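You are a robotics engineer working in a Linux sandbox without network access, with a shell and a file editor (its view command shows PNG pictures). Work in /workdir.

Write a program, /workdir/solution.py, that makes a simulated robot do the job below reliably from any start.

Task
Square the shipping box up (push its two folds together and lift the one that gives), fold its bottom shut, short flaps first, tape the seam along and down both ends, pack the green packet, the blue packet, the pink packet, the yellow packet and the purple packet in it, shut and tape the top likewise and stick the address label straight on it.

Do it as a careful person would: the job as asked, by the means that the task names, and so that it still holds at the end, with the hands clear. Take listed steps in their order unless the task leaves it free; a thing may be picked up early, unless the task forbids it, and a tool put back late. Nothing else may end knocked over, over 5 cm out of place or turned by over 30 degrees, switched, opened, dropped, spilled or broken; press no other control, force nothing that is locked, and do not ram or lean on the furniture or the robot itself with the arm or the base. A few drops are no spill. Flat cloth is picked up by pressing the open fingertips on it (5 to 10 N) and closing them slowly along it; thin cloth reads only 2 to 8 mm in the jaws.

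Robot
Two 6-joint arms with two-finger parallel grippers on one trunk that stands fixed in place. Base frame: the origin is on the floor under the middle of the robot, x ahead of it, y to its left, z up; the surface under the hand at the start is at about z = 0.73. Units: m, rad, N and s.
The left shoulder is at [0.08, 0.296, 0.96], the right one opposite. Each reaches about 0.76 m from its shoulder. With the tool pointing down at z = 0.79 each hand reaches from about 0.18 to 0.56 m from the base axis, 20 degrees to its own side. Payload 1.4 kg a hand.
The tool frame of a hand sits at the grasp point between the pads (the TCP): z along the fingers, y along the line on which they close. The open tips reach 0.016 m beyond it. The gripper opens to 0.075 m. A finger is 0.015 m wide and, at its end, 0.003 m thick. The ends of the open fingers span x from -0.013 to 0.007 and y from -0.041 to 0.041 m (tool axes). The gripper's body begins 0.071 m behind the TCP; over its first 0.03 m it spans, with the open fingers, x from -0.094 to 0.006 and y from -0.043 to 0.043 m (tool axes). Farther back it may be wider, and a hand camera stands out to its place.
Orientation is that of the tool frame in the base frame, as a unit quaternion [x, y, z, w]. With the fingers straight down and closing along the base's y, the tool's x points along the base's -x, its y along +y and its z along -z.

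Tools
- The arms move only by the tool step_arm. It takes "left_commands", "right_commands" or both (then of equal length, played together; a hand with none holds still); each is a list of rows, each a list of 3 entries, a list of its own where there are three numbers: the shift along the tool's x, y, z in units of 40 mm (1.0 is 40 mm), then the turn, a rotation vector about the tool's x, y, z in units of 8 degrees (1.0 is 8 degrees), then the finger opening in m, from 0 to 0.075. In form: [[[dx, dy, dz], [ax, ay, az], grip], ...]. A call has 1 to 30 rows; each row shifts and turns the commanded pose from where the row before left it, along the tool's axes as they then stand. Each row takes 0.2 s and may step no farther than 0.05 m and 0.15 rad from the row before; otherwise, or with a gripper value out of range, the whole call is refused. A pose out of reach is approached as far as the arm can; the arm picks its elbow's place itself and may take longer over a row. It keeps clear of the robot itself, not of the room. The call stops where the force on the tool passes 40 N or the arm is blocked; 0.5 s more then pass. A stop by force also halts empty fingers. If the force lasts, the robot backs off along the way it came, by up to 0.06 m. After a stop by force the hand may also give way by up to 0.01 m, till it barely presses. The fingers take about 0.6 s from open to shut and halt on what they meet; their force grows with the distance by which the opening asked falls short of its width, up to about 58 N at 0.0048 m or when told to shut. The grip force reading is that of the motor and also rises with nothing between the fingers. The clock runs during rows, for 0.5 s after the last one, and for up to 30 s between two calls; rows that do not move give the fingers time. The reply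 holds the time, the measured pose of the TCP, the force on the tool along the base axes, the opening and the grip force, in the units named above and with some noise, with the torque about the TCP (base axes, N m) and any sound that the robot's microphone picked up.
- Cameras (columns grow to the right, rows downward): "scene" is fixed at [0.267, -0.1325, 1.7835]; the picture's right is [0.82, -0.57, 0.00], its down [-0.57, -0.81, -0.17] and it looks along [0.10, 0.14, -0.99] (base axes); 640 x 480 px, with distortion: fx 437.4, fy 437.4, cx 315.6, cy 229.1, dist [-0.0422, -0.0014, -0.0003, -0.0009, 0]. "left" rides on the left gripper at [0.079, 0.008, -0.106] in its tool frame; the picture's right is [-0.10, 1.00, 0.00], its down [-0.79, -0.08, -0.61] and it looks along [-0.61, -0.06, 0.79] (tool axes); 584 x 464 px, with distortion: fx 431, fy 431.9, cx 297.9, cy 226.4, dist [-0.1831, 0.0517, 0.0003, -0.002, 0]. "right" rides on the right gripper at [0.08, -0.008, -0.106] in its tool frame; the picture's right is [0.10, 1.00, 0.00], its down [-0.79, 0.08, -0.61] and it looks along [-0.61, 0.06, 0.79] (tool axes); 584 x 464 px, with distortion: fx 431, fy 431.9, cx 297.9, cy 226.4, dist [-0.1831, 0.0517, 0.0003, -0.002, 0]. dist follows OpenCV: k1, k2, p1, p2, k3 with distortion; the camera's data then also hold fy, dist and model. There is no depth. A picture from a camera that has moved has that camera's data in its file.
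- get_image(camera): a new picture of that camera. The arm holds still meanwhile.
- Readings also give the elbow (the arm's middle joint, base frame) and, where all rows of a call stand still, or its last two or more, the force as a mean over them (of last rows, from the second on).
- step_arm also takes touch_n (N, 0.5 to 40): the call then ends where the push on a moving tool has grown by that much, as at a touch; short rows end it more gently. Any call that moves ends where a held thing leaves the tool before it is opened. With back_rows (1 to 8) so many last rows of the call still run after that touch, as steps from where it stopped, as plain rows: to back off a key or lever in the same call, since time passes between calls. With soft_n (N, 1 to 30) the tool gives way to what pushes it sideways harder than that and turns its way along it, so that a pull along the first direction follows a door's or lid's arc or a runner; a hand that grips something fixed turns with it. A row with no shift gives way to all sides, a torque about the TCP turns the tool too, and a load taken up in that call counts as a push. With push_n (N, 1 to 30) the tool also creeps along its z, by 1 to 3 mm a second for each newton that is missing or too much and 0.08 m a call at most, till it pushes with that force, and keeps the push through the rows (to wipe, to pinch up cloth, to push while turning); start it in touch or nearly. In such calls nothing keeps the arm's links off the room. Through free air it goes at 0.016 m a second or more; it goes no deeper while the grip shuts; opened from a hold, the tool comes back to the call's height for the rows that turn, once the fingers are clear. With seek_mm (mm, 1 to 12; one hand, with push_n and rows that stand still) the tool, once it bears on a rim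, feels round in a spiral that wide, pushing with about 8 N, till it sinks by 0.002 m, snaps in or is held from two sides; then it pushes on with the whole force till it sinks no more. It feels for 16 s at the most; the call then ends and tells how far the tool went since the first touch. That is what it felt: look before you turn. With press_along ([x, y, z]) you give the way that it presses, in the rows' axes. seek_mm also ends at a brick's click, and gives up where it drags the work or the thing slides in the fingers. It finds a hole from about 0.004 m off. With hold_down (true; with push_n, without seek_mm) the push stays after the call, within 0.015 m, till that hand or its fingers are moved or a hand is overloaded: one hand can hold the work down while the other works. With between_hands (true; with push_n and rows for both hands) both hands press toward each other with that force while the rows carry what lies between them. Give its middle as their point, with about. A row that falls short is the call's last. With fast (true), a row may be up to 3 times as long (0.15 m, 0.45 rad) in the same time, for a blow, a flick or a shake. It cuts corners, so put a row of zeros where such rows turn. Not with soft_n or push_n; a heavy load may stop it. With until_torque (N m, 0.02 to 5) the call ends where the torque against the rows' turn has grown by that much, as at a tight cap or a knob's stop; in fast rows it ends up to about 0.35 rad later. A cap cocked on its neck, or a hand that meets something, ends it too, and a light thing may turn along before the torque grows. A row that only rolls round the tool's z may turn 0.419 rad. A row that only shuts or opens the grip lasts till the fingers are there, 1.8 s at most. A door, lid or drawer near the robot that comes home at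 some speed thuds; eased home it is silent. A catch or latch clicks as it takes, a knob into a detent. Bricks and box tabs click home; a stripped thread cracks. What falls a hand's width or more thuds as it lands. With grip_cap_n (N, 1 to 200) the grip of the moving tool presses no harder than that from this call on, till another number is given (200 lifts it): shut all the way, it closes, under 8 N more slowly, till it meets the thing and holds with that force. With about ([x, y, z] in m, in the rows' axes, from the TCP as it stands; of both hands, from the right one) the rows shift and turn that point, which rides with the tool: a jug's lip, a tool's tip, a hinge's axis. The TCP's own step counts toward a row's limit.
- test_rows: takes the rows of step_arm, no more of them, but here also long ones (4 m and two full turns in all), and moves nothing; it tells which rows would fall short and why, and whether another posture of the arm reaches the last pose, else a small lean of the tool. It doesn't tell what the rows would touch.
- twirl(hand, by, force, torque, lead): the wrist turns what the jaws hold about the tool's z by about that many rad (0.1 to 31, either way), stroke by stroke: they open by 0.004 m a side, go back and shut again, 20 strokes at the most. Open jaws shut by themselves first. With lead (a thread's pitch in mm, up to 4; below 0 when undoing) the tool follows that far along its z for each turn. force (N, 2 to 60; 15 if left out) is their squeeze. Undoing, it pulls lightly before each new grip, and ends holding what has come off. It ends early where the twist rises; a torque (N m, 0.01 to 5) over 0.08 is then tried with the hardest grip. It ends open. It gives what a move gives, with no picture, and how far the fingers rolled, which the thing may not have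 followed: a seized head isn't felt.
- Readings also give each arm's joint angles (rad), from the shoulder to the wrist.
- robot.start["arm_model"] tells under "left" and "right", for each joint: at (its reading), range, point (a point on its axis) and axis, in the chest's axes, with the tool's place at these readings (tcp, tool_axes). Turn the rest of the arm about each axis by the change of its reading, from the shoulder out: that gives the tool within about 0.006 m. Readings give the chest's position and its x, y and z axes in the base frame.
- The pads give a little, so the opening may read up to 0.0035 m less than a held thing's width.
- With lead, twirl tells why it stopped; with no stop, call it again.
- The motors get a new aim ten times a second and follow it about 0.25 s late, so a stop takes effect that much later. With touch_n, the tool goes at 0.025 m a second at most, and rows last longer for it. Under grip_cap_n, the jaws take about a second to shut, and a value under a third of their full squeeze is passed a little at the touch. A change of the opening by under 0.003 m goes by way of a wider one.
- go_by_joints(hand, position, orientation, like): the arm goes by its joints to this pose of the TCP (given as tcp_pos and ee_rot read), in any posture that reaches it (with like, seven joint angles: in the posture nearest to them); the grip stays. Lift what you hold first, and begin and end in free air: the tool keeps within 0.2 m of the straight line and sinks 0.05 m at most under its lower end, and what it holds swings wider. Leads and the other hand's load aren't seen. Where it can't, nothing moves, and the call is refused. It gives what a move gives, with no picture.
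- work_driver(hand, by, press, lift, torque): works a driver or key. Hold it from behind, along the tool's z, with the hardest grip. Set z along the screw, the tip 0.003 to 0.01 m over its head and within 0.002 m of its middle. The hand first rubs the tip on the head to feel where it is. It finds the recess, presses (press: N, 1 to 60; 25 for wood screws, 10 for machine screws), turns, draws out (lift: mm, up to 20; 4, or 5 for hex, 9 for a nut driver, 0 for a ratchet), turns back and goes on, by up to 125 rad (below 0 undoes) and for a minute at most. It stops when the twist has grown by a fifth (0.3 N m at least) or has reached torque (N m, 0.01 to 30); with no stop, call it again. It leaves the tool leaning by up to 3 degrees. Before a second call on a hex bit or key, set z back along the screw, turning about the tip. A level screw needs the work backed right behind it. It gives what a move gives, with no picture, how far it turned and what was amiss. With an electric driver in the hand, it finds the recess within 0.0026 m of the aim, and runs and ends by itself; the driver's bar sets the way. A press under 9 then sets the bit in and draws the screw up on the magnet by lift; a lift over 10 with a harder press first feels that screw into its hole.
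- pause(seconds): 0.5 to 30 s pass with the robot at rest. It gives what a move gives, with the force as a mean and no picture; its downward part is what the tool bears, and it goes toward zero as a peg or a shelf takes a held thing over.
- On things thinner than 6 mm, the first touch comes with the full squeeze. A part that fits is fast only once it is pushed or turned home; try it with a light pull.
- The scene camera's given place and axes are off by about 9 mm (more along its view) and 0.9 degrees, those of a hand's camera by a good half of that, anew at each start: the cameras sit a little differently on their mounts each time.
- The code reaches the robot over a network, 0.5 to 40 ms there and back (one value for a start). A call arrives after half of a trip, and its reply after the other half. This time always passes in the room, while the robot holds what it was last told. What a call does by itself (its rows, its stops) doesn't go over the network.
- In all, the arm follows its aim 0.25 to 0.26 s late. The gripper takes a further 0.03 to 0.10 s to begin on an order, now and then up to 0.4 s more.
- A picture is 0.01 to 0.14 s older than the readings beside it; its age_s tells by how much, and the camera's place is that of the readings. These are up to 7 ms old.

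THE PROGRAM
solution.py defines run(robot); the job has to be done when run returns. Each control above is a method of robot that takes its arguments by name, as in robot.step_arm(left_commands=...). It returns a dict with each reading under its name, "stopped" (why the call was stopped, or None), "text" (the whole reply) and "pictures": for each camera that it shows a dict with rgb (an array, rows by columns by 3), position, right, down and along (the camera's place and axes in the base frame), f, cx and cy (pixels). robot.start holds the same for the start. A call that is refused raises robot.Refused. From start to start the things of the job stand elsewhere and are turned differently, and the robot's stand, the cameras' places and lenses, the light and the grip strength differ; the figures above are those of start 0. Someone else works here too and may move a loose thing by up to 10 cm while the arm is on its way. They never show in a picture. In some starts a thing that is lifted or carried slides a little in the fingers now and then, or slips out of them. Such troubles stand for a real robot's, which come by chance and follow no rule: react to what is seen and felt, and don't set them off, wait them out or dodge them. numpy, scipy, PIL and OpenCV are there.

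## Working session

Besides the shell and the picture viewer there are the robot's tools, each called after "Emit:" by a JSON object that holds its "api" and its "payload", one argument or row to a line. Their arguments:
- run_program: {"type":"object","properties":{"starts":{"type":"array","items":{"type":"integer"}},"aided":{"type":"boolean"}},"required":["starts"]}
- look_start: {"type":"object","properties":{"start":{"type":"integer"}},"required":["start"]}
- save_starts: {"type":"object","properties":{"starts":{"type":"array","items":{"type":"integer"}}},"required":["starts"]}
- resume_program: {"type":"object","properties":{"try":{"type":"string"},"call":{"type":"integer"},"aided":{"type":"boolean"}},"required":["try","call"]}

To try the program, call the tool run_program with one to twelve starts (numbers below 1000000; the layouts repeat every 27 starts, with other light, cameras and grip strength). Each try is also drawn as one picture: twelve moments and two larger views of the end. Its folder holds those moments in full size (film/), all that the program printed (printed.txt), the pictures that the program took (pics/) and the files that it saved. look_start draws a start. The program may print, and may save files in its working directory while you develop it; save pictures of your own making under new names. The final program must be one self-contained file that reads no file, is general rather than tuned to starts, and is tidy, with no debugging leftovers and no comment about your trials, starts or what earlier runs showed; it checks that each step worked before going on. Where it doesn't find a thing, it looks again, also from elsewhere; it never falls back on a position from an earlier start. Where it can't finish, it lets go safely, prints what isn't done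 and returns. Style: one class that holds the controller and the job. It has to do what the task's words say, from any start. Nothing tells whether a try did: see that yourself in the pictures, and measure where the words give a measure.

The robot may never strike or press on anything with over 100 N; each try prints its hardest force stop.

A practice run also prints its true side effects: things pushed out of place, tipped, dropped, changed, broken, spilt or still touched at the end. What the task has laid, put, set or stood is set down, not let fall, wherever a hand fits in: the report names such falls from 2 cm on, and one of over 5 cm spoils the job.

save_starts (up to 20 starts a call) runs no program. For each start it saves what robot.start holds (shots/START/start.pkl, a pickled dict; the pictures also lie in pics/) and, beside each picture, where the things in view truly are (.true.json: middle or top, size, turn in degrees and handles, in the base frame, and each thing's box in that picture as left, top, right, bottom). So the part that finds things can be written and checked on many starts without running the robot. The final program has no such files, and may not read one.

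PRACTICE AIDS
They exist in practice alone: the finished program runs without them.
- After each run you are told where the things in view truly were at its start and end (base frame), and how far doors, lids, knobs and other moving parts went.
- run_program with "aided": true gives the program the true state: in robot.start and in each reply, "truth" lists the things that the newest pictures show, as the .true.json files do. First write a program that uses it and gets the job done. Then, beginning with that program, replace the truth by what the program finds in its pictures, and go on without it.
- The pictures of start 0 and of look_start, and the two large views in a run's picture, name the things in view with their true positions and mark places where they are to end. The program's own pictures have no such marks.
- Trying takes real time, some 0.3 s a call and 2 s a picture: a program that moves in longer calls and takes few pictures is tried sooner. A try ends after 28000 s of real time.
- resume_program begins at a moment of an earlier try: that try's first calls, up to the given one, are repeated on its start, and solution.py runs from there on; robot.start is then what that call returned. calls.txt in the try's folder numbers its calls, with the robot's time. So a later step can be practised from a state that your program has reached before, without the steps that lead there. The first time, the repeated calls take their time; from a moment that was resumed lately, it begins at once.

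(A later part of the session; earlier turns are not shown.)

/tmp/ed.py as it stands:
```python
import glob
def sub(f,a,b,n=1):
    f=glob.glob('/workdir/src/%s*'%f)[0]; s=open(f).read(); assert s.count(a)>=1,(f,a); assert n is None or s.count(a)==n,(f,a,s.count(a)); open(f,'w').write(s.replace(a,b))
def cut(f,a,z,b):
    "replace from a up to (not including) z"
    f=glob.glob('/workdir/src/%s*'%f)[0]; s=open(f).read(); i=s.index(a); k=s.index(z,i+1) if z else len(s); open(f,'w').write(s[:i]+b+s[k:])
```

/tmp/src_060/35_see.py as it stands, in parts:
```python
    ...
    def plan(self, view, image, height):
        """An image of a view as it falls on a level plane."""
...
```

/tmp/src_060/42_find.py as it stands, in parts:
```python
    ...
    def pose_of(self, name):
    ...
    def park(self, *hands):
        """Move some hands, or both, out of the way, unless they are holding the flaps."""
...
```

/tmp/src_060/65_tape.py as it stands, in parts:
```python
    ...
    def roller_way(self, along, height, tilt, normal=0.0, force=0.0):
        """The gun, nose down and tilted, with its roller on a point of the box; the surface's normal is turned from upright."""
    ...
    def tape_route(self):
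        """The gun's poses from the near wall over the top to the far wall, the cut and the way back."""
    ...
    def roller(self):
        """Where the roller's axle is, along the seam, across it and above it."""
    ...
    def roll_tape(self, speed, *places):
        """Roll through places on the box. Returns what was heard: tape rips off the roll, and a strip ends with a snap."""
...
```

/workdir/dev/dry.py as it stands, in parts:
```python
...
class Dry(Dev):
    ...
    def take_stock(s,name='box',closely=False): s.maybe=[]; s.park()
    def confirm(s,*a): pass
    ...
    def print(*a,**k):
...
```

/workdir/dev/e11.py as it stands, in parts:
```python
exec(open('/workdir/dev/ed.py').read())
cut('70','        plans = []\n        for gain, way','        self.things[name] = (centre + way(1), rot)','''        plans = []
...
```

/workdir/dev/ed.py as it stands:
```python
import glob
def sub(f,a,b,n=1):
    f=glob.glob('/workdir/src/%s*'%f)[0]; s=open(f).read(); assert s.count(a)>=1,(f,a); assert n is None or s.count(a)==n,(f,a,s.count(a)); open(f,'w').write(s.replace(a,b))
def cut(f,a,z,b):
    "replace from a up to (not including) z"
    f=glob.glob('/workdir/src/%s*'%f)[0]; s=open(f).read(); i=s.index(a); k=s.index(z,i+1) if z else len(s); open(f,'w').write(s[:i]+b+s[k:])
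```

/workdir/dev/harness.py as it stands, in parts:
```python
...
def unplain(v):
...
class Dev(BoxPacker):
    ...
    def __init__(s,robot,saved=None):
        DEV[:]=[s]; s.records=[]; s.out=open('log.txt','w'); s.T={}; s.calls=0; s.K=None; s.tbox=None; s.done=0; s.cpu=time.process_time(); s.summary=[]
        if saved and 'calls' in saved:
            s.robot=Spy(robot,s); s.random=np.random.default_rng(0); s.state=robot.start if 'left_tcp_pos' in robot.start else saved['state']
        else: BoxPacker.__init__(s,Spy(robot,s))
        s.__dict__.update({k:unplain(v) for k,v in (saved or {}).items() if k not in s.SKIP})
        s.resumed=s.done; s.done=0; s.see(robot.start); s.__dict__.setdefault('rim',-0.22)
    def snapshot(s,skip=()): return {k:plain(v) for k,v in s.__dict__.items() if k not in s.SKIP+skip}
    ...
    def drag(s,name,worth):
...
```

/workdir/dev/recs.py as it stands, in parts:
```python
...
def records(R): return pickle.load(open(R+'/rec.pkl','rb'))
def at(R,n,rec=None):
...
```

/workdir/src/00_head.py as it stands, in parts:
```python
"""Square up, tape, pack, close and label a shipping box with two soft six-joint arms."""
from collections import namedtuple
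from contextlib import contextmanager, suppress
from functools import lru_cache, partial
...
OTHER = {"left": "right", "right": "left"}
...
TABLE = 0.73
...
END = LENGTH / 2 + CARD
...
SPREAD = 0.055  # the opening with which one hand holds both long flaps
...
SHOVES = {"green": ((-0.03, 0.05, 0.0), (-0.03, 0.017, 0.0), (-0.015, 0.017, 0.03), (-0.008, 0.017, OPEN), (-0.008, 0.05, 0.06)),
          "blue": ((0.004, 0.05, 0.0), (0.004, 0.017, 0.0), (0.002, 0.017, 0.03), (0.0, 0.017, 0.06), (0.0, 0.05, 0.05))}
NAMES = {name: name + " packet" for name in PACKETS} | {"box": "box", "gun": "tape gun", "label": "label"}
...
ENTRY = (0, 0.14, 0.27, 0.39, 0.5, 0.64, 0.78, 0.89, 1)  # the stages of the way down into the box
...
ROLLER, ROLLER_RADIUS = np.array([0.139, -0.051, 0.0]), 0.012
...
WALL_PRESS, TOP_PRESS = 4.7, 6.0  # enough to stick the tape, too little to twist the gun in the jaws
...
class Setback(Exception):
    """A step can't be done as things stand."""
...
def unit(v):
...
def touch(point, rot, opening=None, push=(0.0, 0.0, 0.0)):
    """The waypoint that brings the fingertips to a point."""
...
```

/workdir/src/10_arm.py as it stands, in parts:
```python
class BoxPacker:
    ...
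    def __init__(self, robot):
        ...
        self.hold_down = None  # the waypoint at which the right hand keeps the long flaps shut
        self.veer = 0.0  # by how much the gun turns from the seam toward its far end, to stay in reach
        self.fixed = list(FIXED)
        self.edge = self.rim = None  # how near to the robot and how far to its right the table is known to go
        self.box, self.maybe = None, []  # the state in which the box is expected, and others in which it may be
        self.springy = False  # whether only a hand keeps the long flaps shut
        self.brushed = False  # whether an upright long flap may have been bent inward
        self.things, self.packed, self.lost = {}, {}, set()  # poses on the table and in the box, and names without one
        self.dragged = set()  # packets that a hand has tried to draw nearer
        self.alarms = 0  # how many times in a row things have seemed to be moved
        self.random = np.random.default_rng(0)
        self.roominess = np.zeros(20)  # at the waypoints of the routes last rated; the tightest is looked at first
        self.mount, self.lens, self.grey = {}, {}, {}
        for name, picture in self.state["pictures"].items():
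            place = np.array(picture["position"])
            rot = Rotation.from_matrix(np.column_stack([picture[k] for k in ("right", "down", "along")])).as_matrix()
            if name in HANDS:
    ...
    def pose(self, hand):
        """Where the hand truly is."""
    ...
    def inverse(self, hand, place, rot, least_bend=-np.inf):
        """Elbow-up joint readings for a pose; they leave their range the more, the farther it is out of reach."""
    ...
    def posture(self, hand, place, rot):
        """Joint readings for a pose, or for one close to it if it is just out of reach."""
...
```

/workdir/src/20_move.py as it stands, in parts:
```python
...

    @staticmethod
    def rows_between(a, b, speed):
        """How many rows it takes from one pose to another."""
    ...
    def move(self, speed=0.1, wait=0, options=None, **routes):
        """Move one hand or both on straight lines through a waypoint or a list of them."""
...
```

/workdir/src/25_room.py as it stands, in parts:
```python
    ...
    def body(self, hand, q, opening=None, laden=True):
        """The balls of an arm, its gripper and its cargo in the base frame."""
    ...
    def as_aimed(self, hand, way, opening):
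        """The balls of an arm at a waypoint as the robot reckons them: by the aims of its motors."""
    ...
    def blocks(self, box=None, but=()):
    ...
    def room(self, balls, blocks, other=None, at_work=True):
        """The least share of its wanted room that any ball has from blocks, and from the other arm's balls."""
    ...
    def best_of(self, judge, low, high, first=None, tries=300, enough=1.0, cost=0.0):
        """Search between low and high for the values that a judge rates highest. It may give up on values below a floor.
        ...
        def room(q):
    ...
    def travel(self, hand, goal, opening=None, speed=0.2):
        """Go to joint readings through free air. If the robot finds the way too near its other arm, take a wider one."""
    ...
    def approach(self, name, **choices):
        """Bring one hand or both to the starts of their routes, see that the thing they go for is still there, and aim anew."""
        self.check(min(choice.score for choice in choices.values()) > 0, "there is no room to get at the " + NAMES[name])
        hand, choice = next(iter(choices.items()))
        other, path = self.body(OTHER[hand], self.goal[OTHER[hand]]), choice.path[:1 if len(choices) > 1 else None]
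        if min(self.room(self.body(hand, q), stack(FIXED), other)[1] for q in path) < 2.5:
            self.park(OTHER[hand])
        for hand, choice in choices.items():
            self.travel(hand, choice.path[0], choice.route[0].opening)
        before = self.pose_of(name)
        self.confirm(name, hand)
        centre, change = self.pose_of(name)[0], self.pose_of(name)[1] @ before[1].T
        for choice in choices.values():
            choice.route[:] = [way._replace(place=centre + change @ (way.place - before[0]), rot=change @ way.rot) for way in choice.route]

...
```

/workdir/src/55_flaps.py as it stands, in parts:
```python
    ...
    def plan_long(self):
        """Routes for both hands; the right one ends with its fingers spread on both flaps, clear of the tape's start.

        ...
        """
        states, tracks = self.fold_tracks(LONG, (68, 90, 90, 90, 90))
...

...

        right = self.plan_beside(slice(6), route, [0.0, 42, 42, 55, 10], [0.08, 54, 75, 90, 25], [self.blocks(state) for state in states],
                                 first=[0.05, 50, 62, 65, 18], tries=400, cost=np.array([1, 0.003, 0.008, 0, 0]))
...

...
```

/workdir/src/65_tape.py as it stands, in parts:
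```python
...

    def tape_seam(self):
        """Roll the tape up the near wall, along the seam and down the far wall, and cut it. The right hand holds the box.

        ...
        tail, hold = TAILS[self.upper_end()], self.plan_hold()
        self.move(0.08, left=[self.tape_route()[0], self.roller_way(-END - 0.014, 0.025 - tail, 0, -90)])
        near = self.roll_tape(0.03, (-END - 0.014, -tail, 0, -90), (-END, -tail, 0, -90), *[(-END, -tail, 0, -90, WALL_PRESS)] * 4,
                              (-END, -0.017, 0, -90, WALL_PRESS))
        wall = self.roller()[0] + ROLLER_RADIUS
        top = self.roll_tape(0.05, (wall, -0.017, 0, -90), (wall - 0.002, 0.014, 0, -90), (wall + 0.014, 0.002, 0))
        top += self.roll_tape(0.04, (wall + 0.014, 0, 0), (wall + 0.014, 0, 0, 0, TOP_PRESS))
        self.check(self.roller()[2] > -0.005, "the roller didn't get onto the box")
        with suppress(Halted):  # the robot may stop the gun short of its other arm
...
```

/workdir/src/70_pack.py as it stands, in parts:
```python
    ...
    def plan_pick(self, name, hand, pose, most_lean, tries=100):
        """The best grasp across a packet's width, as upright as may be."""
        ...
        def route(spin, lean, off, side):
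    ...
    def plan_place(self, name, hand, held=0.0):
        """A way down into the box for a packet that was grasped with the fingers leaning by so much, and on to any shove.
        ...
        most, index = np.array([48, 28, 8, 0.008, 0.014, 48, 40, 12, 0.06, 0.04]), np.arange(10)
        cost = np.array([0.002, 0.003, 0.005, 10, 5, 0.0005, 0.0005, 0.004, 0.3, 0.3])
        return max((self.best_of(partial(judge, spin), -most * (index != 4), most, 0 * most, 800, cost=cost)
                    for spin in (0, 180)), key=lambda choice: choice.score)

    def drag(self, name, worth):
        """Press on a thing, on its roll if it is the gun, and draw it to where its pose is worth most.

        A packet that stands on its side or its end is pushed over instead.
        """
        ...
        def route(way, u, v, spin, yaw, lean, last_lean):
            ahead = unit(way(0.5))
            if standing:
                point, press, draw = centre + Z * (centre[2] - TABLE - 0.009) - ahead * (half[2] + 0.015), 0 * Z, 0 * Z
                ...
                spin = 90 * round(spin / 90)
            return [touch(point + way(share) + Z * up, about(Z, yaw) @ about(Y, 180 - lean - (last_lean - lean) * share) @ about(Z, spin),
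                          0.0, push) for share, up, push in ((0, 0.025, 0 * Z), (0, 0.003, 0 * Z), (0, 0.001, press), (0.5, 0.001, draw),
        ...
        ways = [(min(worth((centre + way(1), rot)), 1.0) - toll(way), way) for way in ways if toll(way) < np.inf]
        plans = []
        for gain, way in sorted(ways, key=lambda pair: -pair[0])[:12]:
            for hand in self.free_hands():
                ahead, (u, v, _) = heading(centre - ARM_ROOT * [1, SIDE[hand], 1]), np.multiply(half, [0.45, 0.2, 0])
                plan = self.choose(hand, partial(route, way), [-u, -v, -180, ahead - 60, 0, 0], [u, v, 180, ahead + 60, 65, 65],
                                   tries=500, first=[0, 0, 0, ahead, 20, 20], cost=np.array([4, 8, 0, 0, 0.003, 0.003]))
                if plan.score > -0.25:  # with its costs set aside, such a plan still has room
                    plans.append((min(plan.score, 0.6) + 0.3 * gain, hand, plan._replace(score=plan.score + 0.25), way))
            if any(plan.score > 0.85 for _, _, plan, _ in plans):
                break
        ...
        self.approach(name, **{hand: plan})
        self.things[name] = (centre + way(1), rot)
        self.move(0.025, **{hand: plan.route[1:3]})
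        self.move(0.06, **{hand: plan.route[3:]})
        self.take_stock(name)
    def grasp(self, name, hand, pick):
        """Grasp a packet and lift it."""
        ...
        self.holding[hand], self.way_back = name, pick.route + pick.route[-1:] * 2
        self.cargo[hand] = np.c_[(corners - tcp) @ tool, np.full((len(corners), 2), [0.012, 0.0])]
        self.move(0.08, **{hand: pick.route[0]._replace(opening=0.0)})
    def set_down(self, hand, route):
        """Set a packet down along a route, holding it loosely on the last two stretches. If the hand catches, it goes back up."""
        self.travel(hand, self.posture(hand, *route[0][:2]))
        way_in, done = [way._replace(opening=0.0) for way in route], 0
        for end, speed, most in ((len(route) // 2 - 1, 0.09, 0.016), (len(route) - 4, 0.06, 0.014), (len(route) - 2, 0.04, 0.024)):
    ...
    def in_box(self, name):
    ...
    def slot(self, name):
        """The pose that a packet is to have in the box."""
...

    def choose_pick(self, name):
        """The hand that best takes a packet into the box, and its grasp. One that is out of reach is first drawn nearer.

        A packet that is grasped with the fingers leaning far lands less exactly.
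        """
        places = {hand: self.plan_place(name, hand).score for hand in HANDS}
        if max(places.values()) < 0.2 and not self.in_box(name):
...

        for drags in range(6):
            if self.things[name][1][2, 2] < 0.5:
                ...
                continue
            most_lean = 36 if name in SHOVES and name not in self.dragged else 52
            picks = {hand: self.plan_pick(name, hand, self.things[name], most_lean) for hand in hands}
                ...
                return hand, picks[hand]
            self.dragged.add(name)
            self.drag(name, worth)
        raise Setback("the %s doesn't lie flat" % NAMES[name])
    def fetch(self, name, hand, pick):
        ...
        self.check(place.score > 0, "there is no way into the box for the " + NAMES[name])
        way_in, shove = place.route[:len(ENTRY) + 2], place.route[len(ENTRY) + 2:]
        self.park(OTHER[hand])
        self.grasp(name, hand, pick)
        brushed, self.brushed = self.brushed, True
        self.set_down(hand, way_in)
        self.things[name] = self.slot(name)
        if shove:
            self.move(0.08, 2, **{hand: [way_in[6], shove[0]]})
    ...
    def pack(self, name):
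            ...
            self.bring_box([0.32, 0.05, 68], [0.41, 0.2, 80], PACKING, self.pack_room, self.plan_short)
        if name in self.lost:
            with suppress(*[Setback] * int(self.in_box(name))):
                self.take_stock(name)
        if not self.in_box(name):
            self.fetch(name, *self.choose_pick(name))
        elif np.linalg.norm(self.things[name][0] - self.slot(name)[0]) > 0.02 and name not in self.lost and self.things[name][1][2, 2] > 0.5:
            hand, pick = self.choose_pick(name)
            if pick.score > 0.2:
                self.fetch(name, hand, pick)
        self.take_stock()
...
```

```bash
cd /workdir; grep -E -A40 "APPROACH drag (green|blue|pink|yellow|purple)" runs/0[0-5]*/log.txt | grep -E "APPROACH drag|DRAGGED" | cut -c6-150 | head -70
```

```text
055_start9/log.txt:#580 APPROACH drag yellow left 0.70 [ -0.     0.01  68.09 -61.68  55.94  26.64]
055_start9/log.txt:#589 APPROACH drag yellow right 0.98 [   0.      0.   -110.48  -13.2    30.2    16.21]
055_start9/log.txt:#629 APPROACH drag purple left 1.00 [  0.     0.   119.42 -30.65  35.89  51.74]
055_start9/log.txt:#637 APPROACH drag purple left 1.00 [ -0.    -0.    21.08 -27.08  43.5   51.47]
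055_start9/log.txt:#645 APPROACH drag purple left 1.00 [  0.    -0.    81.96 -39.1   50.45  54.29]
055_start9/log.txt:#651 APPROACH drag purple left 1.00 [ -0.     0.    90.15 -60.98  42.71  34.2 ]
056_start0/log.txt:#275 APPROACH drag yellow left 1.00 [ -0.     0.   -83.59 -39.5   48.74   2.73]
056_start17/log.txt:#220 APPROACH drag blue left 1.00 [  0.    -0.    59.48 -10.31  33.9   10.51]
056_start17/log.txt:#229 APPROACH drag blue left 1.00 [  0.    -0.    27.75 -61.49  52.66   8.29]
056_start17/log.txt:#270 APPROACH drag yellow left 0.94 [   0.01   -0.   -104.63  -27.96   47.47   28.91]
056_start22/log.txt:#216 APPROACH drag blue left 1.00 [  0.     0.    36.18 -40.11  51.23  47.24]
056_start22/log.txt:#225 APPROACH drag blue left 1.00 [  0.     0.   -79.96 -24.1   63.21  13.39]
056_start22/log.txt:#274 APPROACH drag blue right 0.48 [ -0.02  -0.    62.85 105.44  63.93  63.43]
056_start3/log.txt:#307 APPROACH drag yellow left 1.00 [ -0.     0.   -96.57 -49.47  49.73  48.92]
056_start3/log.txt:#316 APPROACH drag yellow left 0.96 [  -0.01    0.   -128.29  -57.48   47.97   40.76]
056_start3/log.txt:#325 APPROACH drag yellow right 0.99 [  0.    -0.   -48.71  65.88  20.7   45.37]
057_start17/log.txt:#219 APPROACH drag blue left 1.00 [ -0.    -0.    83.77 -29.9   36.71  16.22]
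057_start17/log.txt:#228 APPROACH drag blue left 1.00 [ -0.     0.    22.51 -75.74  29.94  11.63]
057_start17/log.txt:#289 APPROACH drag yellow left 0.99 [ -0.     0.    -7.92 -29.14  53.45  44.07]
057_start17/log.txt:#298 APPROACH drag yellow left 1.00 [  0.     0.   -98.04 -27.8   45.27  24.85]
057_start2/log.txt:#245 APPROACH drag pink right 0.95 [ 0.01 -0.    3.93 52.47 34.27 42.42]
057_start2/log.txt:#269 APPROACH drag yellow left 1.00 [  0.     0.    47.29 -58.3   59.13  30.13]
057_start2/log.txt:#278 APPROACH drag yellow left 1.00 [  0.    -0.    31.24 -56.32  57.93  36.2 ]
057_start2/log.txt:#287 APPROACH drag yellow left 1.00 [ -0.    -0.    56.85 -61.85  54.57   8.08]
057_start2/log.txt:#296 APPROACH drag yellow left 1.00 [  0.    -0.    40.95 -63.09  55.91  40.89]
057_start2/log.txt:#309 APPROACH drag yellow left 1.00 [  0.    -0.   -98.28 -34.5   50.93  21.79]
057_start2/log.txt:#333 APPROACH drag purple left 1.00 [  0.     0.   174.13   7.22  19.37   5.22]
057_start22/log.txt:#219 APPROACH drag blue left 1.00 [  0.    -0.   -15.26 -31.98  49.77   8.39]
059_start20/log.txt:#408 APPROACH drag pink left 0.97 [ -0.     0.   102.21 -37.17  29.09  21.48]
059_start20/log.txt:#433 APPROACH drag yellow left 0.83 [ -0.     0.   -68.21 -28.41  61.42  23.92]
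059_start20/log.txt:#442 APPROACH drag yellow left 0.93 [  0.    -0.   -83.62 -22.51  41.93  19.97]
059_start20/log.txt:#451 APPROACH drag yellow left 0.93 [  0.    -0.    99.02 -39.82  38.73  22.89]
```

```bash
cd /workdir; cat > /tmp/q3.py <<'E'
exec(open('/workdir/dev/recs.py').read())
R='/workdir/runs/060_start128'; rec=records(R)
for r in rec:
    if 625<=r['n']<=760 and r['name']=='get_image' and r['kw']['camera']=='scene':
        t=[t for t in r['reply'].get('truth') or [] if 'yellow' in t['name']]
        th=unplain(r['snap']['things']).get('yellow')
        print(r['n'],t and (t[0]['centre'],t[0]['yaw'],t[0]['tilt']), th and th[1][2].round(1))
E
python3 /tmp/q3.py | head -40; sed -n 1085,1093p runs/060_start128/log.txt | cut -c1-160
```

```text
629 ([0.69, -0.021, 0.744], -127.0, 0) [0. 0. 1.]
631 ([0.69, -0.021, 0.744], -127.0, 0) [0. 0. 1.]
636 ([0.679, -0.014, 0.744], -128.0, 0) [0. 0. 1.]
638 ([0.679, -0.014, 0.744], -128.0, 0) [0. 0. 1.]
640 ([0.679, -0.014, 0.744], -128.0, 0) [0. 0. 1.]
645 ([0.652, 0.008, 0.753], -128.0, 90) [0. 0. 1.]
647 ([0.652, 0.008, 0.753], -128.0, 90) [0. 0. 1.]
649 ([0.652, 0.008, 0.753], -128.0, 90) [0. 1. 0.]
654 ([0.618, 0.034, 0.753], -133.0, 90) [0. 1. 0.]
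656 ([0.618, 0.034, 0.753], -133.0, 90) [0. 1. 0.]
658 ([0.618, 0.034, 0.753], -133.0, 90) [0. 1. 0.]
663 ([0.583, 0.065, 0.753], -137.0, 90) [0. 1. 0.]
665 ([0.583, 0.065, 0.753], -137.0, 90) [0. 1. 0.]
667 ([0.583, 0.065, 0.753], -137.0, 90) [0. 1. 0.]
672 ([0.523, 0.138, 0.753], -172.0, 90) [0. 1. 0.]
674 ([0.523, 0.138, 0.753], -172.0, 90) [0. 1. 0.]
676 ([0.523, 0.138, 0.753], -172.0, 90) [0. 1. 0.]
681 ([0.521, 0.097, 0.753], 161.0, 90) [0. 1. 0.]
683 ([0.521, 0.097, 0.753], 161.0, 90) [0. 1. 0.]
687 ([0.521, 0.097, 0.753], 161.0, 90) [0. 1. 0.]
689 ([0.521, 0.097, 0.753], 161.0, 90) [0. 1. 0.]
694 ([0.506, 0.059, 0.753], 156.0, 90) [0. 1. 0.]
696 ([0.506, 0.059, 0.753], 156.0, 90) [0. 1. 0.]
698 ([0.506, 0.059, 0.753], 156.0, 90) [0. 1. 0.]
703 ([0.496, 0.019, 0.753], -176.0, 90) [0. 1. 0.]
705 ([0.496, 0.019, 0.753], -176.0, 90) [-1.  0.  0.]
712 ([0.496, 0.019, 0.753], -176.0, 90) [0. 1. 0.]
714 ([0.496, 0.019, 0.753], -176.0, 90) [0. 1. 0.]
719 ([0.493, 0.081, 0.744], -176.0, 180) [0. 1. 0.]
721 ([0.493, 0.081, 0.744], -176.0, 180) [0. 1. 0.]
723 ([0.493, 0.081, 0.744], -176.0, 180) [0. 1. 0.]
728 ([0.493, 0.081, 0.744], -176.0, 180) [0. 1. 0.]
730 ([0.493, 0.081, 0.744], -176.0, 180) [0. 1. 0.]
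732 ([0.493, 0.081, 0.744], -176.0, 180) [0. 0. 1.]
745 ([0.237, 0.088, 0.764], -173.0, 171) [0. 0. 1.]
746 ([0.237, 0.088, 0.764], -173.0, 171) [0. 0. 1.]
747 ([0.237, 0.088, 0.764], -173.0, 171) None
749 ([0.237, 0.088, 0.764], -173.0, 171) None
#647     see yellow 1 0.0 no merit -0.54 seen 1.00 off [0. 0. 0.] err [-85. 167.  -9.] -0
#647     see yellow 1 0.01 no merit -0.54 seen 1.00 off [-39.  -9.   0.] err [-124.  158.   -9.] -0
#647     see yellow 1 0.5 no merit 1.42 seen 1.00 off [  85. -160.    0.] err [ 0.  7. -9.] 0
#647     see yellow 1 0.5 SURE merit 2.17 seen 1.00 off [  85. -168.    0.] err [ 0. -1.  0.] -1
#647     see yellow 1 0.5 SURE merit 1.44 seen 1.00 off [  69. -177.    0.] err [-15.  -9.  14.] 6
#647     see box 1 0.0 SURE merit 1.96 seen 0.85 off [0. 0. 0.] err [-8. -2.  0.] rot[0. 5. 3.] skew 90/88
#647     see box 1 0.01 SURE merit 1.93 seen 0.86 off [0. 0. 0.] err [-8. -2.  0.] rot[0. 5. 3.] skew 90/88
#647       T box [0.266 0.095 0.782] d[ 8.  2. -0.] rot[-0. -5. -3.] skew 88 0 -1 -0 24 bl[  5. -43.  16.] 3/6 pi[-0. 21.  4.] 2/3
#647 DRAGGED yellow [ 0.676 -0.06 ] [ 0.651 -0.037]
```

```bash
cd /workdir; cat > /tmp/q4.py <<'E'
exec(open('/workdir/dev/recs.py').read())
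import re
for R in sorted(glob.glob('/workdir/runs/060_*'))+sorted(glob.glob('/workdir/runs/05[679]_*')):
    if not os.path.exists(R+'/ck_end.pkl'): continue
    L=open(R+'/log.txt').read().split('\n'); rec=records(R); out=[]
    for i,l in enumerate(L):
        m=re.match(r'#(\d+) SIGHT',l)
        if not m: continue
        n=int(m[1])
        try: d=at(R,n+1,rec)
        except Exception as e: continue
        if not d.hold_down or np.linalg.norm(d.pose('right')[0]-d.hold_down.place)>0.03 or d.roller()[0]>-0.12: continue
        tr=d.tape_route()[:6]
        hold=d.body('right',d.aim['right']-d.offset['right'],SPREAD,False)
        A=[d.room(hold,d.blocks(),d.as_aimed('left',w,0.022))[1] for w in tr]
        S=min(d.room(d.body('right',d.goal['right'],SPREAD),d.blocks(),d.body('left',d.inverse('left',*w[:2]),0.022))[1] for w in tr)
        meet=[x.split()[0] for x in L[i:i+12] if 'meet the other' in x]
        print(R[-12:],n,'aimed',np.round(A,2),'real %.2f'%S,meet)
E
python3 /tmp/q4.py 2>&1 | tail -50; grep SPOT runs/060_start128/log.txt | head -5 | cut -c1-200
```

```text
060_start109 213 aimed [1.8  1.   1.31 1.14 1.49 1.48] real 0.68 []
060_start112 145 aimed [0.75 1.46 1.21 0.7  1.11 0.84] real 0.74 []
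060_start114 176 aimed [0.91 1.64 1.2  0.98 1.17 0.92] real 1.06 []
060_start114 360 aimed [0.35 0.86 0.26 0.33 0.58 0.36] real 0.54 ['#365']
060_start114 416 aimed [0.58 0.89 0.34 0.48 0.72 0.5 ] real 0.67 ['#421']
060_start116 148 aimed [1.72 1.58 1.48 1.34 1.45 1.22] real 1.07 []
060_start116 333 aimed [0.84 1.08 0.79 0.68 1.03 0.92] real 0.84 []
060_start117 146 aimed [1.66 1.89 1.71 1.43 1.67 1.32] real 1.08 []
060_start118 187 aimed [1.87 1.07 1.4  1.23 1.46 1.34] real 0.89 []
060_start118 216 aimed [1.89 1.03 1.3  1.21 1.46 1.34] real 0.90 []
060_start118 247 aimed [1.93 1.11 1.4  1.28 1.55 1.44] real 0.89 []
060_start118 294 aimed [1.52 0.53 0.96 0.75 1.06 0.96] real 0.69 []
060_start118 336 aimed [1.69 0.61 0.98 0.92 1.22 1.11] real 0.78 []
060_start118 366 aimed [1.54 0.69 1.18 0.85 1.18 1.11] real 0.85 []
060_start119 146 aimed [2.28 1.89 1.81 1.94 1.85 1.59] real 1.04 []
060_start120 146 aimed [1.79 1.59 1.36 1.49 1.43 1.12] real 0.95 []
060_start120 350 aimed [0.79 1.   0.66 0.87 0.94 0.9 ] real 0.73 []
060_start125 147 aimed [1.61 1.48 1.56 1.24 1.48 1.25] real 0.99 []
060_start125 352 aimed [0.61 1.21 0.83 0.57 1.07 0.9 ] real 0.67 []
060_start128 183 aimed [0.69 0.57 0.09 0.21 0.3  0.04] real 0.66 ['#185']
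060_start128 211 aimed [ 0.7   0.54  0.06  0.19  0.18 -0.09] real 0.59 ['#213']
060_start128 239 aimed [ 0.6   0.47 -0.02  0.12  0.19 -0.05] real 0.56 ['#241']
060_start128 269 aimed [ 0.69  0.54  0.08  0.2   0.23 -0.04] real 0.66 ['#271']
060_start128 314 aimed [1.26 1.08 0.67 0.82 0.82 0.54] real 0.92 []
060_start132 166 aimed [1.01 1.41 1.12 0.94 1.   0.84] real 0.86 []
s/057_start1 194 aimed [1.85 1.19 1.32 1.27 1.46 1.52] real 0.81 []
s/057_start1 227 aimed [1.95 1.22 1.37 1.35 1.49 1.62] real 0.78 []
s/057_start1 265 aimed [1.75 1.08 1.25 1.14 1.39 1.48] real 0.76 []
/057_start10 236 aimed [1.64 0.21 0.78 0.9  0.83 0.82] real 0.49 []
/057_start10 266 aimed [1.79 0.16 0.8  1.   0.88 0.87] real 0.42 []
/057_start10 303 aimed [1.66 0.24 0.87 0.9  0.98 0.96] real 0.54 []
/057_start10 332 aimed [1.91 0.37 1.02 1.14 1.07 1.05] real 0.56 []
/057_start13 147 aimed [1.38 1.57 1.31 1.22 1.27 1.05] real 1.06 []
/057_start13 322 aimed [1.14 0.56 0.37 0.71 0.66 0.64] real 0.56 []
/057_start17 146 aimed [1.65 1.49 1.46 1.28 1.53 1.27] real 1.00 []
/057_start17 377 aimed [0.55 0.75 0.66 0.23 0.89 0.8 ] real 0.73 ['#378']
/057_start17 404 aimed [0.53 0.74 0.64 0.2  0.86 0.77] real 0.70 ['#405']
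/057_start17 431 aimed [0.54 0.63 0.59 0.16 0.84 0.79] real 0.64 ['#432']
/057_start17 458 aimed [0.58 0.72 0.66 0.22 0.88 0.8 ] real 0.70 ['#459']
s/057_start2 155 aimed [2.18 1.95 1.97 1.79 1.91 1.59] real 1.17 []
s/057_start2 398 aimed [1.11 1.29 1.   1.05 1.2  1.13] real 0.74 []
/057_start20 146 aimed [1.96 1.68 1.17 1.47 1.31 0.99] real 0.94 []
/057_start20 201 aimed [1.63 1.48 0.87 1.14 1.   0.62] real 0.99 []
/057_start22 146 aimed [1.34 2.21 1.72 1.34 1.77 1.42] real 1.09 []
#134 SPOT roll_box 0.84 [ 0.371  0.156 92.35 ] room 1.00 {'right': 1.0, 'left': 0.84} 4.1s
#152 SPOT bring_box 0.66 [ 0.382  0.084 29.986] room 1.18 {'right': 0.66, 'left': 0.79, 'hold': 1.0} 69.2s
#285 SPOT bring_box 0.69 [ 0.374  0.103 30.621] room 1.16 {'right': 0.69, 'left': 0.79, 'hold': 1.0} 47.7s
#343 SPOT roll_box 0.97 [  0.39   0.16 107.  ] room 1.77 {'left': 1.0, 'right': 0.97} 1.1s
#350 SPOT roll_box 1.00 [  0.38   0.11 115.  ] room 1.56 {'right': 1.0, 'left': 1.0} 0.7s
```

```bash
cd /workdir; cat > /tmp/e1.py <<'E'
exec(open('/workdir/dev/ed.py').read())
sub('00','from collections import namedtuple','from collections import Counter, namedtuple')
sub('10',"self.dragged = set()  # packets that a hand has tried to draw nearer","self.drags = Counter()  # how often a hand has tried to draw each thing nearer")
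sub('70','''        A packet that stands on its side or its end is pushed over instead.''','''        A packet that stands on its side or its end tips over when it is drawn.''')
cut('70','''            ahead = unit(way(0.5))
''','''            return [touch(point + way(share)''','''            ahead, press = unit(way(0.5)), -Z * (9.0 if name == "gun" else 3.5)
            top = centre + (Z * (centre[2] - TABLE) if standing else rot @ (middle + [u, v, half[2]]) - ahead * 0.007)
            draw, square = press + ahead * 5 * (name == "gun"), (90, 180)[self.drags[name] % 2]
            if max(lean, last_lean) > 42:  # a finger that lies low grips only with its flat or its edge, and not always with both
                spin = square * round(spin / square)
''')
sub('70','''            return [touch(point + way(share) + Z * up''','''            return [touch(top + way(share) + Z * up''')
sub('70','''                    plans.append((min(plan.score, 0.6) + 0.3 * gain, hand, plan._replace(score=plan.score + 0.25), way))
            if any(plan.score > 0.85 for _, _, plan, _ in plans):''','''                    merit = min(plan.score, 0.6) + 0.3 * gain - 0.02 * max(plan.values[4] - 38, 0)
                    plans.append((merit, hand, plan._replace(score=plan.score + 0.25), way))
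            if any(plan.score > 0.85 for _, _, plan, _ in plans):''')
sub('70','''        self.things[name] = (centre + way(1), rot)
        self.move(0.025''','''        self.things[name] = (centre + way(1), rot)
        self.drags[name] += 1
        self.move(0.025''')
sub('70','name not in self.dragged','not self.drags[name]')
sub('70','''            self.dragged.add(name)
            self.drag(name, worth)''','''            self.drag(name, worth)''')
sub('70','np.full((len(corners), 2), [0.012, 0.0])','np.full((len(corners), 2), [0.016, 0.0])')
sub('70','''        self.travel(hand, self.posture(hand, *route[0][:2]))
        way_in, done''','''        self.travel(hand, self.posture(hand, *route[0][:2]), speed=0.15)
        way_in, done''')
sub('70','''        way_in, shove = place.route[:len(ENTRY) + 2], place.route[len(ENTRY) + 2:]
        self.park(OTHER[hand])
        self.grasp(name, hand, pick)
''','''        self.park(OTHER[hand])
        self.grasp(name, hand, pick)
        self.travel(hand, place.path[0], speed=0.15)
        self.aim_anew("box", hand, [place])
        way_in, shove = place.route[:len(ENTRY) + 2], place.route[len(ENTRY) + 2:]
''')
cut('25','''        before = self.pose_of(name)
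''','''    @staticmethod
    def check''','''        self.aim_anew(name, hand, choices.values())

    def aim_anew(self, name, hand, choices):
        """See that a thing is still about where it was, and shift routes along with it."""
        before = self.pose_of(name)
        self.confirm(name, hand)
        centre, change = self.pose_of(name)[0], self.pose_of(name)[1] @ before[1].T
        for choice in choices:
            choice.route[:] = [way._replace(place=centre + change @ (way.place - before[0]), rot=change @ way.rot) for way in choice.route]

''')
sub('25','''"""Bring one hand or both to the starts of their routes, see that the thing they go for is still there, and aim anew."""''','''"""Bring one hand or both to the starts of their routes to a thing."""''')
sub('65','''        self.move(0.08, left=[self.tape_route()[0], self.roller_way(-END - 0.014, 0.025 - tail, 0, -90)])
        near = self.roll_tape(0.03, (-END - 0.014, -tail, 0, -90), (-END, -tail, 0, -90), *[(-END, -tail, 0, -90, WALL_PRESS)] * 4,
                              (-END, -0.017, 0, -90, WALL_PRESS))
        wall = self.roller()[0] + ROLLER_RADIUS
        top = self.roll_tape(0.05, (wall, -0.017, 0, -90), (wall - 0.002, 0.014, 0, -90), (wall + 0.014, 0.002, 0))
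        top += self.roll_tape(0.04, (wall + 0.014, 0, 0), (wall + 0.014, 0, 0, 0, TOP_PRESS))
''','''        try:
            near, top = self.start_tape(tail)
        except Halted:  # the robot finds the gun too near the hand that holds the flaps
            self.hold_down = None
            raise
''')
sub('65','''    def tape_seam(self):''','''    def start_tape(self, tail):
        """Roll the tape up the near wall and round its edge. Returns what was heard on the wall and on the top."""
        self.move(0.08, left=[self.tape_route()[0], self.roller_way(-END - 0.014, 0.025 - tail, 0, -90)])
        near = self.roll_tape(0.03, (-END - 0.014, -tail, 0, -90), (-END, -tail, 0, -90), *[(-END, -tail, 0, -90, WALL_PRESS)] * 4,
                              (-END, -0.017, 0, -90, WALL_PRESS))
        wall = self.roller()[0] + ROLLER_RADIUS
        top = self.roll_tape(0.05, (wall, -0.017, 0, -90), (wall - 0.002, 0.014, 0, -90), (wall + 0.014, 0.002, 0))
        return near, top + self.roll_tape(0.04, (wall + 0.014, 0, 0), (wall + 0.014, 0, 0, 0, TOP_PRESS))

    def tape_seam(self):''')
sub('55','[0.0, 42, 42, 55, 10], [0.08, 54, 75, 90, 25]','[0.0, 42, 42, 55, 10], [0.09, 54, 75, 90, 25]')
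sub('00','from contextlib','from contextlib')
E
python3 /tmp/e1.py; sed -i "s/s.__dict__.setdefault('rim',-0.22)/s.__dict__.setdefault('rim',-0.22); s.__dict__.setdefault('brushed',False); s.drags=Counter(s.__dict__.get('drags') or {})/" dev/harness.py; head -12 dev/harness.py
(timeout 500 python3 dev/dry.py 20 > /tmp/d20.txt 2>&1 &) ; timeout 500 python3 dev/dry.py 14; cat /tmp/d20.txt
```

```text
# ======================= development harness =======================
import pickle, time, base64, zlib, traceback, copy, sys
np.set_printoptions(precision=3,suppress=True,linewidth=200)
DEV=[]; DRY=False
TN=dict(green='green packet',blue='blue packet',pink='pink packet',yellow='yellow packet',purple='purple packet',label='address label',gun='red tape gun')
WALLS=('left','right','front','back')
def plain(v):
    if isinstance(v,(Box,Way,Choice)): return (type(v).__name__,)+tuple(plain(x) for x in v)
    if isinstance(v,list): return [plain(x) for x in v]
    return copy.deepcopy(v)
def unplain(v):
14 step 15 727s cpu 187 low: place=0.44 place=0.17 place=0.48
20 step 9 453s cpu 127 low: place=0.48 place=0.27 place=-0.08 #166 SETBACK there is no way into the box for the purple packet fetch < pack
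```

```bash
cd /workdir; grep -E "SETBACK|STEP|APPROACH|PLACE|DRAG" /tmp/dry/log20.txt | sed -n '/STEP 5/,$p' | cut -c1-170;  grep -E "SETBACK|STEP|APPROACH|PLACE|DRAG" /tmp/dry/log14.txt | sed -n '/STEP 5/,/STEP 11/p' | cut -c1-170
```

```text
#103 STEP 5 packing the green packet t=306 cpu=62
#103 APPROACH steer box left 1.00 [0. 0.]
#110 PLACE green left held 0 0.52 [  3.429   3.719   0.772  -0.004   0.    -13.942  32.345  11.185  -0.009   0.   ]
#110 PLACE green right held 0 0.47 [ 4.212  1.644  0.574 -0.002  0.011 36.998 22.354 -9.926 -0.006  0.006]
#110 PLACE green left held 36 0.48 [ 1.831 -0.334  1.338  0.004  0.008  4.464  8.327 11.628 -0.012  0.036]
#110 APPROACH grasp green left 0.69 [36.   18.   11.23]
#124 STEP 6 packing the blue packet t=350 cpu=76
#124 PLACE blue left held 0 0.77 [ 0.762 25.718  2.287  0.002  0.011 46.082 17.981  7.159  0.02   0.   ]
#124 PLACE blue right held 0 0.44 [  4.24  -19.765  -1.9     0.005   0.001  35.894  12.899  -2.04    0.019   0.036]
#124 PLACE blue left held 36 0.73 [ -0.115 -26.159  -0.287   0.      0.008 -42.525   2.745  -7.162  -0.01   -0.021]
#124 APPROACH grasp blue left 0.89 [35.96 -0.25 -0.46]
#138 STEP 7 packing the pink packet t=384 cpu=90
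#138 PLACE pink left held 0 0.91 [-0.341 -5.944  0.104 -0.     0.01  -4.443 -3.541  1.765 -0.032  0.002]
#138 PLACE pink right held 0 0.65 [  3.076  -9.312  -0.836  -0.006   0.012  38.273 -32.494   2.386  -0.015  -0.021]
#138 PLACE pink left held 48 0.82 [ 1.026  6.752 -0.248 -0.001  0.001  3.298 30.082 -1.312  0.    -0.003]
#138 APPROACH grasp pink left 0.72 [47.94 17.98  4.18]
#150 STEP 8 packing the yellow packet t=412 cpu=100
#150 PLACE yellow left held 0 0.23 [-11.233   0.459  -0.018   0.006   0.014  34.26  -10.076  -1.137   0.007  -0.023]
#150 PLACE yellow right held 0 0.38 [-13.511   0.667   0.094   0.005   0.008  35.507  37.667  -0.994  -0.057   0.033]
#150 APPROACH drag yellow left 1.15 [ -0.    -0.   -81.91 -15.81  47.06  16.2 ]
#154 DRAGGED yellow [ 0.694 -0.023] [ 0.524 -0.023]
#154 PLACE yellow right held 14 0.27 [-9.283  1.684 -0.467  0.006  0.014 18.593 26.577 -0.219 -0.022 -0.006]
#154 APPROACH grasp yellow right 0.95 [14.39 -1.26 -0.28]
#166 STEP 9 packing the purple packet t=453 cpu=117
#166 PLACE purple left held 0 -0.87 [33.072  0.688 -0.04  -0.001  0.011 24.268  5.317  0.768 -0.056 -0.031]
#166 PLACE purple right held 0 0.40 [-13.811  -3.079   0.21   -0.004   0.014  -9.18   -4.782   1.405  -0.051  -0.03 ]
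#166 PLACE purple right held 32 -0.08 [-5.587  5.81   2.185  0.001  0.013  3.908 -8.175 -4.16  -0.052 -0.023]
#166 SETBACK there is no way into the box for the purple packet fetch < pack
#104 STEP 5 packing the green packet t=306 cpu=70
#104 APPROACH steer box left 1.00 [0. 0.]
#111 PLACE green left held 0 0.46 [ 1.822 -0.189 -0.525  0.001  0.013 47.262  3.025 11.5    0.048  0.04 ]
#111 PLACE green right held 0 0.47 [ 4.046 -2.792 -4.52  -0.002  0.007 27.057 40.    -3.848 -0.013  0.029]
#111 PLACE green left held -7 0.44 [ 1.91   1.695  0.989 -0.005  0.009  5.454 28.832 11.531 -0.049 -0.026]
#111 APPROACH grasp green left 0.85 [ -7.13   2.36 -12.  ]
#125 STEP 6 packing the blue packet t=351 cpu=87
#125 PLACE blue left held 0 0.81 [ 0.08  24.503 -0.52  -0.     0.008 44.995 -5.113  6.777 -0.031 -0.03 ]
#125 PLACE blue right held 0 0.40 [  4.231 -24.332  -3.656   0.001   0.012  40.919 -19.838  -5.96    0.034  -0.008]
#125 PLACE blue left held -18 0.78 [-1.116 23.841  2.473  0.007  0.002 -9.732  8.108  7.843  0.033 -0.003]
#125 APPROACH grasp blue left 0.90 [-17.51  -6.57  -1.26]
#140 STEP 7 packing the pink packet t=387 cpu=98
#140 PLACE pink left held 0 0.90 [ 1.741  4.06   0.55   0.     0.013 -0.051 21.012  0.508 -0.002  0.002]
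#140 PLACE pink right held 0 0.70 [ 2.98  -5.526 -0.501 -0.002  0.014 47.545 13.694  5.983 -0.008  0.025]
#140 APPROACH drag pink left 1.15 [   0.      0.   -100.68  -25.19   36.35    8.45]
#144 DRAGGED pink [ 0.649 -0.049] [0.518 0.061]
#144 PLACE pink left held 7 0.87 [ -1.882  -7.301   0.279  -0.      0.01  -45.496 -12.877   0.076  -0.044  -0.017]
#144 APPROACH grasp pink left 0.97 [ 7.01 -1.3  -0.24]
#157 STEP 8 packing the yellow packet t=432 cpu=115
#157 PLACE yellow left held 0 0.31 [ -9.509   2.356   0.017  -0.002   0.014  13.526 -21.892  -8.922  -0.028   0.021]
#157 PLACE yellow right held 0 0.37 [-10.064  -0.478   0.316   0.002   0.014   2.093  39.4   -11.165  -0.054  -0.002]
#157 APPROACH drag yellow right 1.06 [-0.01  0.   79.63  0.5  25.98 11.55]
#161 DRAGGED yellow [ 0.657 -0.153] [0.547 0.037]
#161 PLACE yellow right held 29 0.17 [-7.295 -0.475  0.681  0.008  0.014 -4.329 31.882  4.245 -0.039  0.04 ]
#161 APPROACH grasp yellow right 0.91 [28.7  -0.35 -0.5 ]
#173 STEP 9 packing the purple packet t=474 cpu=129
#173 PLACE purple left held 0 -0.94 [34.071  1.164  0.427 -0.003  0.012 28.1   36.369  7.109 -0.058 -0.031]
#173 PLACE purple right held 0 0.21 [-13.134   1.003   0.742   0.001   0.009  -8.734 -21.39   -0.355  -0.027  -0.025]
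#173 PLACE purple right held -15 0.48 [-14.127   1.627   0.215  -0.002   0.013   0.048 -39.748   1.596   0.003  -0.031]
#173 APPROACH grasp purple right 0.93 [-14.51   4.33   0.21]
#186 STEP 10 sealing the top t=507 cpu=141
#186 APPROACH fold_short box right 1.00 [188.65 -14.22  53.96  51.52  25.56  10.28  -9.65  -7.85] left 1.00 [171.91   0.93  44.48  46.82  16.48  -4.19 -14.81  -1.32]
#194 APPROACH steer box left 1.00 [0. 0.]
#201 APPROACH fold_long box right 0.79 [ 0.08 50.02 42.   58.88 13.31] left 0.85 [130.09 -36.19  56.58  60.    34.74  37.9   19.74  13.94]
#208 APPROACH take_gun gun left 1.50 
#230 STEP 11 laying the tape gun down t=625 cpu=184
```

```bash
cd /workdir; cat > /tmp/e2.py <<'E'
exec(open('/workdir/dev/ed.py').read())
cut('70','''        return max((self.best_of(partial(judge, spin), -most''','''    def drag(''','''        plans = []
        while len(plans) < 2 or len(plans) < 6 and max(plan.score for plan in plans) < 0.35:
            spin = 180 * (len(plans) if len(plans) < 2 else plans[1].score > plans[0].score)
            plans.append(self.best_of(partial(judge, spin), -most * (index != 4), most, 0 * most, 800, cost=cost))
            if len(plans) == 2 and max(plan.score for plan in plans) < -0.3:
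                break
        return max(plans, key=lambda plan: plan.score)

''')
cut('70','''        plans = []
        while len(plans) < 2''','''    def drag(''','''        def search(spin):
            return spin, self.best_of(partial(judge, spin), -most * (index != 4), most, 0 * most, 800, cost=cost)

        spin, plan = max(map(search, (0, 180)), key=lambda found: found[1].score)
        for _ in range(3):
            if -0.3 < plan.score < 0.35:
                plan = max(plan, search(spin)[1], key=lambda plan: plan.score)
        return plan

''')
sub('70','''0.004, 0.3, 0.3])
        def search''','''0.004, 0.3, 0.3])

        def search''')
cut('70','''    def choose_pick(''','''        places = {hand''','''    def choose_pick(self, name):
        """The hand that best takes a packet into the box, its grasp and its way in. One that is out of reach is first drawn nearer.

        A packet that is grasped with the fingers leaning far needs more room in the box and lands less exactly.
        """
''')
cut('70','''        for drags in range(6):''','''        self.park(OTHER[hand])
        self.grasp''','''        limit = 52
        for count in range(8):
            if self.things[name][1][2, 2] < 0.5:
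                self.drag(name, lambda pose: -np.linalg.norm(pose[0][:2] - [0.4, 0]))
                continue
            most_lean, final = min(limit, 36) if name in SHOVES and not self.drags[name] else limit, count > 5 or self.in_box(name)
            picks = {hand: self.plan_pick(name, hand, self.things[name], most_lean) for hand in hands}
            hand = max(hands, key=lambda hand: (picks[hand].score > 0.5, picks[hand].score + places[hand]))
            if picks[hand].score < 0.5 and not final:
                self.drag(name, worth)
                continue
            place = self.plan_place(name, hand, picks[hand].values[0])
            if place.score > min(0.25, places[hand] - 0.12) or final:
                return hand, picks[hand], place
            limit = max(picks[hand].values[0] - 18, 0)
        raise Setback("the %s doesn't lie flat" % NAMES[name])

    def fetch(self, name, hand, pick, place):
        """Carry a packet into its slot."""
        self.check(place.score > 0, "there is no way into the box for the " + NAMES[name])
''')
sub('70','''            hand, pick = self.choose_pick(name)
            if pick.score > 0.2:
                self.fetch(name, hand, pick)''','''            hand, pick, place = self.choose_pick(name)
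            if pick.score > 0.2 and place.score > 0:
                self.fetch(name, hand, pick, place)''')
sub('70','''        if name in self.lost:
            with suppress(*[Setback] * int(self.in_box(name))):
                self.take_stock(name)
''','''        if name in self.lost:
            with suppress(Setback):
                self.take_stock(name)
            self.check(name not in self.lost or self.in_box(name), "the %s isn't in sight" % NAMES[name])
''')
E
python3 /tmp/e2.py; (timeout 500 python3 dev/dry.py 20 first=8 stop=10 > /tmp/d20.txt 2>&1 &) ; timeout 500 python3 dev/dry.py 14 first=8 stop=10; sleep 20; cat /tmp/d20.txt;  grep -hE "SETBACK|STEP|APPROACH|PLACE|DRAG" /tmp/dry/log20.txt /tmp/dry/log14.txt | cut -c1-150
```

```text
14 step 10 76s cpu 24 low: place=0.33 place=0.49
20 step 10 73s cpu 34 low: place=0.25 place=0.37 place=-0.01 place=0.49
#150 STEP 8 packing the yellow packet t=0 cpu=0
#150 PLACE yellow left held 0 0.39 [-10.242   0.11    0.059  -0.001   0.014  12.251 -19.683  -6.656  -0.06    0.032]
#150 PLACE yellow right held 0 0.46 [-10.53    0.518   0.058   0.001   0.014   4.174  37.299  -6.812  -0.04    0.024]
#150 APPROACH drag yellow right 0.82 [  0.02  -0.   -54.66  38.37  41.85  12.96]
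#154 DRAGGED yellow [ 0.694 -0.023] [ 0.524 -0.023]
#154 PLACE yellow right held 16 0.25 [-10.15    1.003  -1.431   0.007   0.014  44.368  35.408  10.378  -0.023   0.003]
#154 PLACE yellow left held -17 0.37 [-10.604   2.602   1.222  -0.      0.014   7.327  14.946   1.401   0.022   0.03 ]
#154 APPROACH grasp yellow left 0.81 [-17.35  18.    -5.2 ]
#166 STEP 9 packing the purple packet t=40 cpu=19
#166 PLACE purple left held 0 -0.80 [11.468  6.661  0.036  0.005  0.002  1.803 -9.033 -6.935  0.06  -0.032]
#166 PLACE purple right held 0 0.37 [-14.116   2.064   0.04   -0.005   0.013 -34.684 -38.849  11.072  -0.023  -0.028]
#166 PLACE purple right held 33 -0.01 [-10.095   1.906   0.265  -0.008   0.013 -21.016   0.002  -2.173  -0.017  -0.04 ]
#166 PLACE purple right held -27 0.49 [-15.505   4.585  -0.442   0.      0.012   9.502 -24.504  -0.122   0.055  -0.03 ]
#166 APPROACH grasp purple right 0.85 [-26.5   13.93  -0.05]
#157 STEP 8 packing the yellow packet t=0 cpu=0
#157 PLACE yellow left held 0 0.39 [-10.242   0.11    0.059  -0.001   0.014  12.251 -19.683  -6.656  -0.06    0.032]
#157 PLACE yellow right held 0 0.46 [-10.858   2.663   0.077   0.      0.013   9.402  40.      1.187   0.013   0.03 ]
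#157 APPROACH drag yellow right 1.12 [ -0.01  -0.   -46.49  64.4   30.05  27.05]
#161 DRAGGED yellow [ 0.657 -0.153] [ 0.526 -0.044]
#161 PLACE yellow right held 12 0.33 [-9.369  1.314 -0.618  0.002  0.014  6.749 23.083  4.12  -0.022  0.008]
#161 APPROACH grasp yellow right 0.96 [12.37 -0.71 -0.43]
#173 STEP 9 packing the purple packet t=42 cpu=16
#173 PLACE purple left held 0 -0.84 [ 12.671   1.343  -0.036   0.003   0.014  48.    -11.537  12.     -0.004  -0.016]
#173 PLACE purple right held 0 0.44 [-13.999  -0.319  -0.033  -0.004   0.014  -3.455 -13.577   3.788  -0.022  -0.035]
#173 PLACE purple right held -19 0.49 [-16.075   1.154  -0.044  -0.004   0.012 -12.253 -17.685  -6.258  -0.04   -0.034]
#173 APPROACH grasp purple right 0.93 [-18.51   2.63  -0.25]
```

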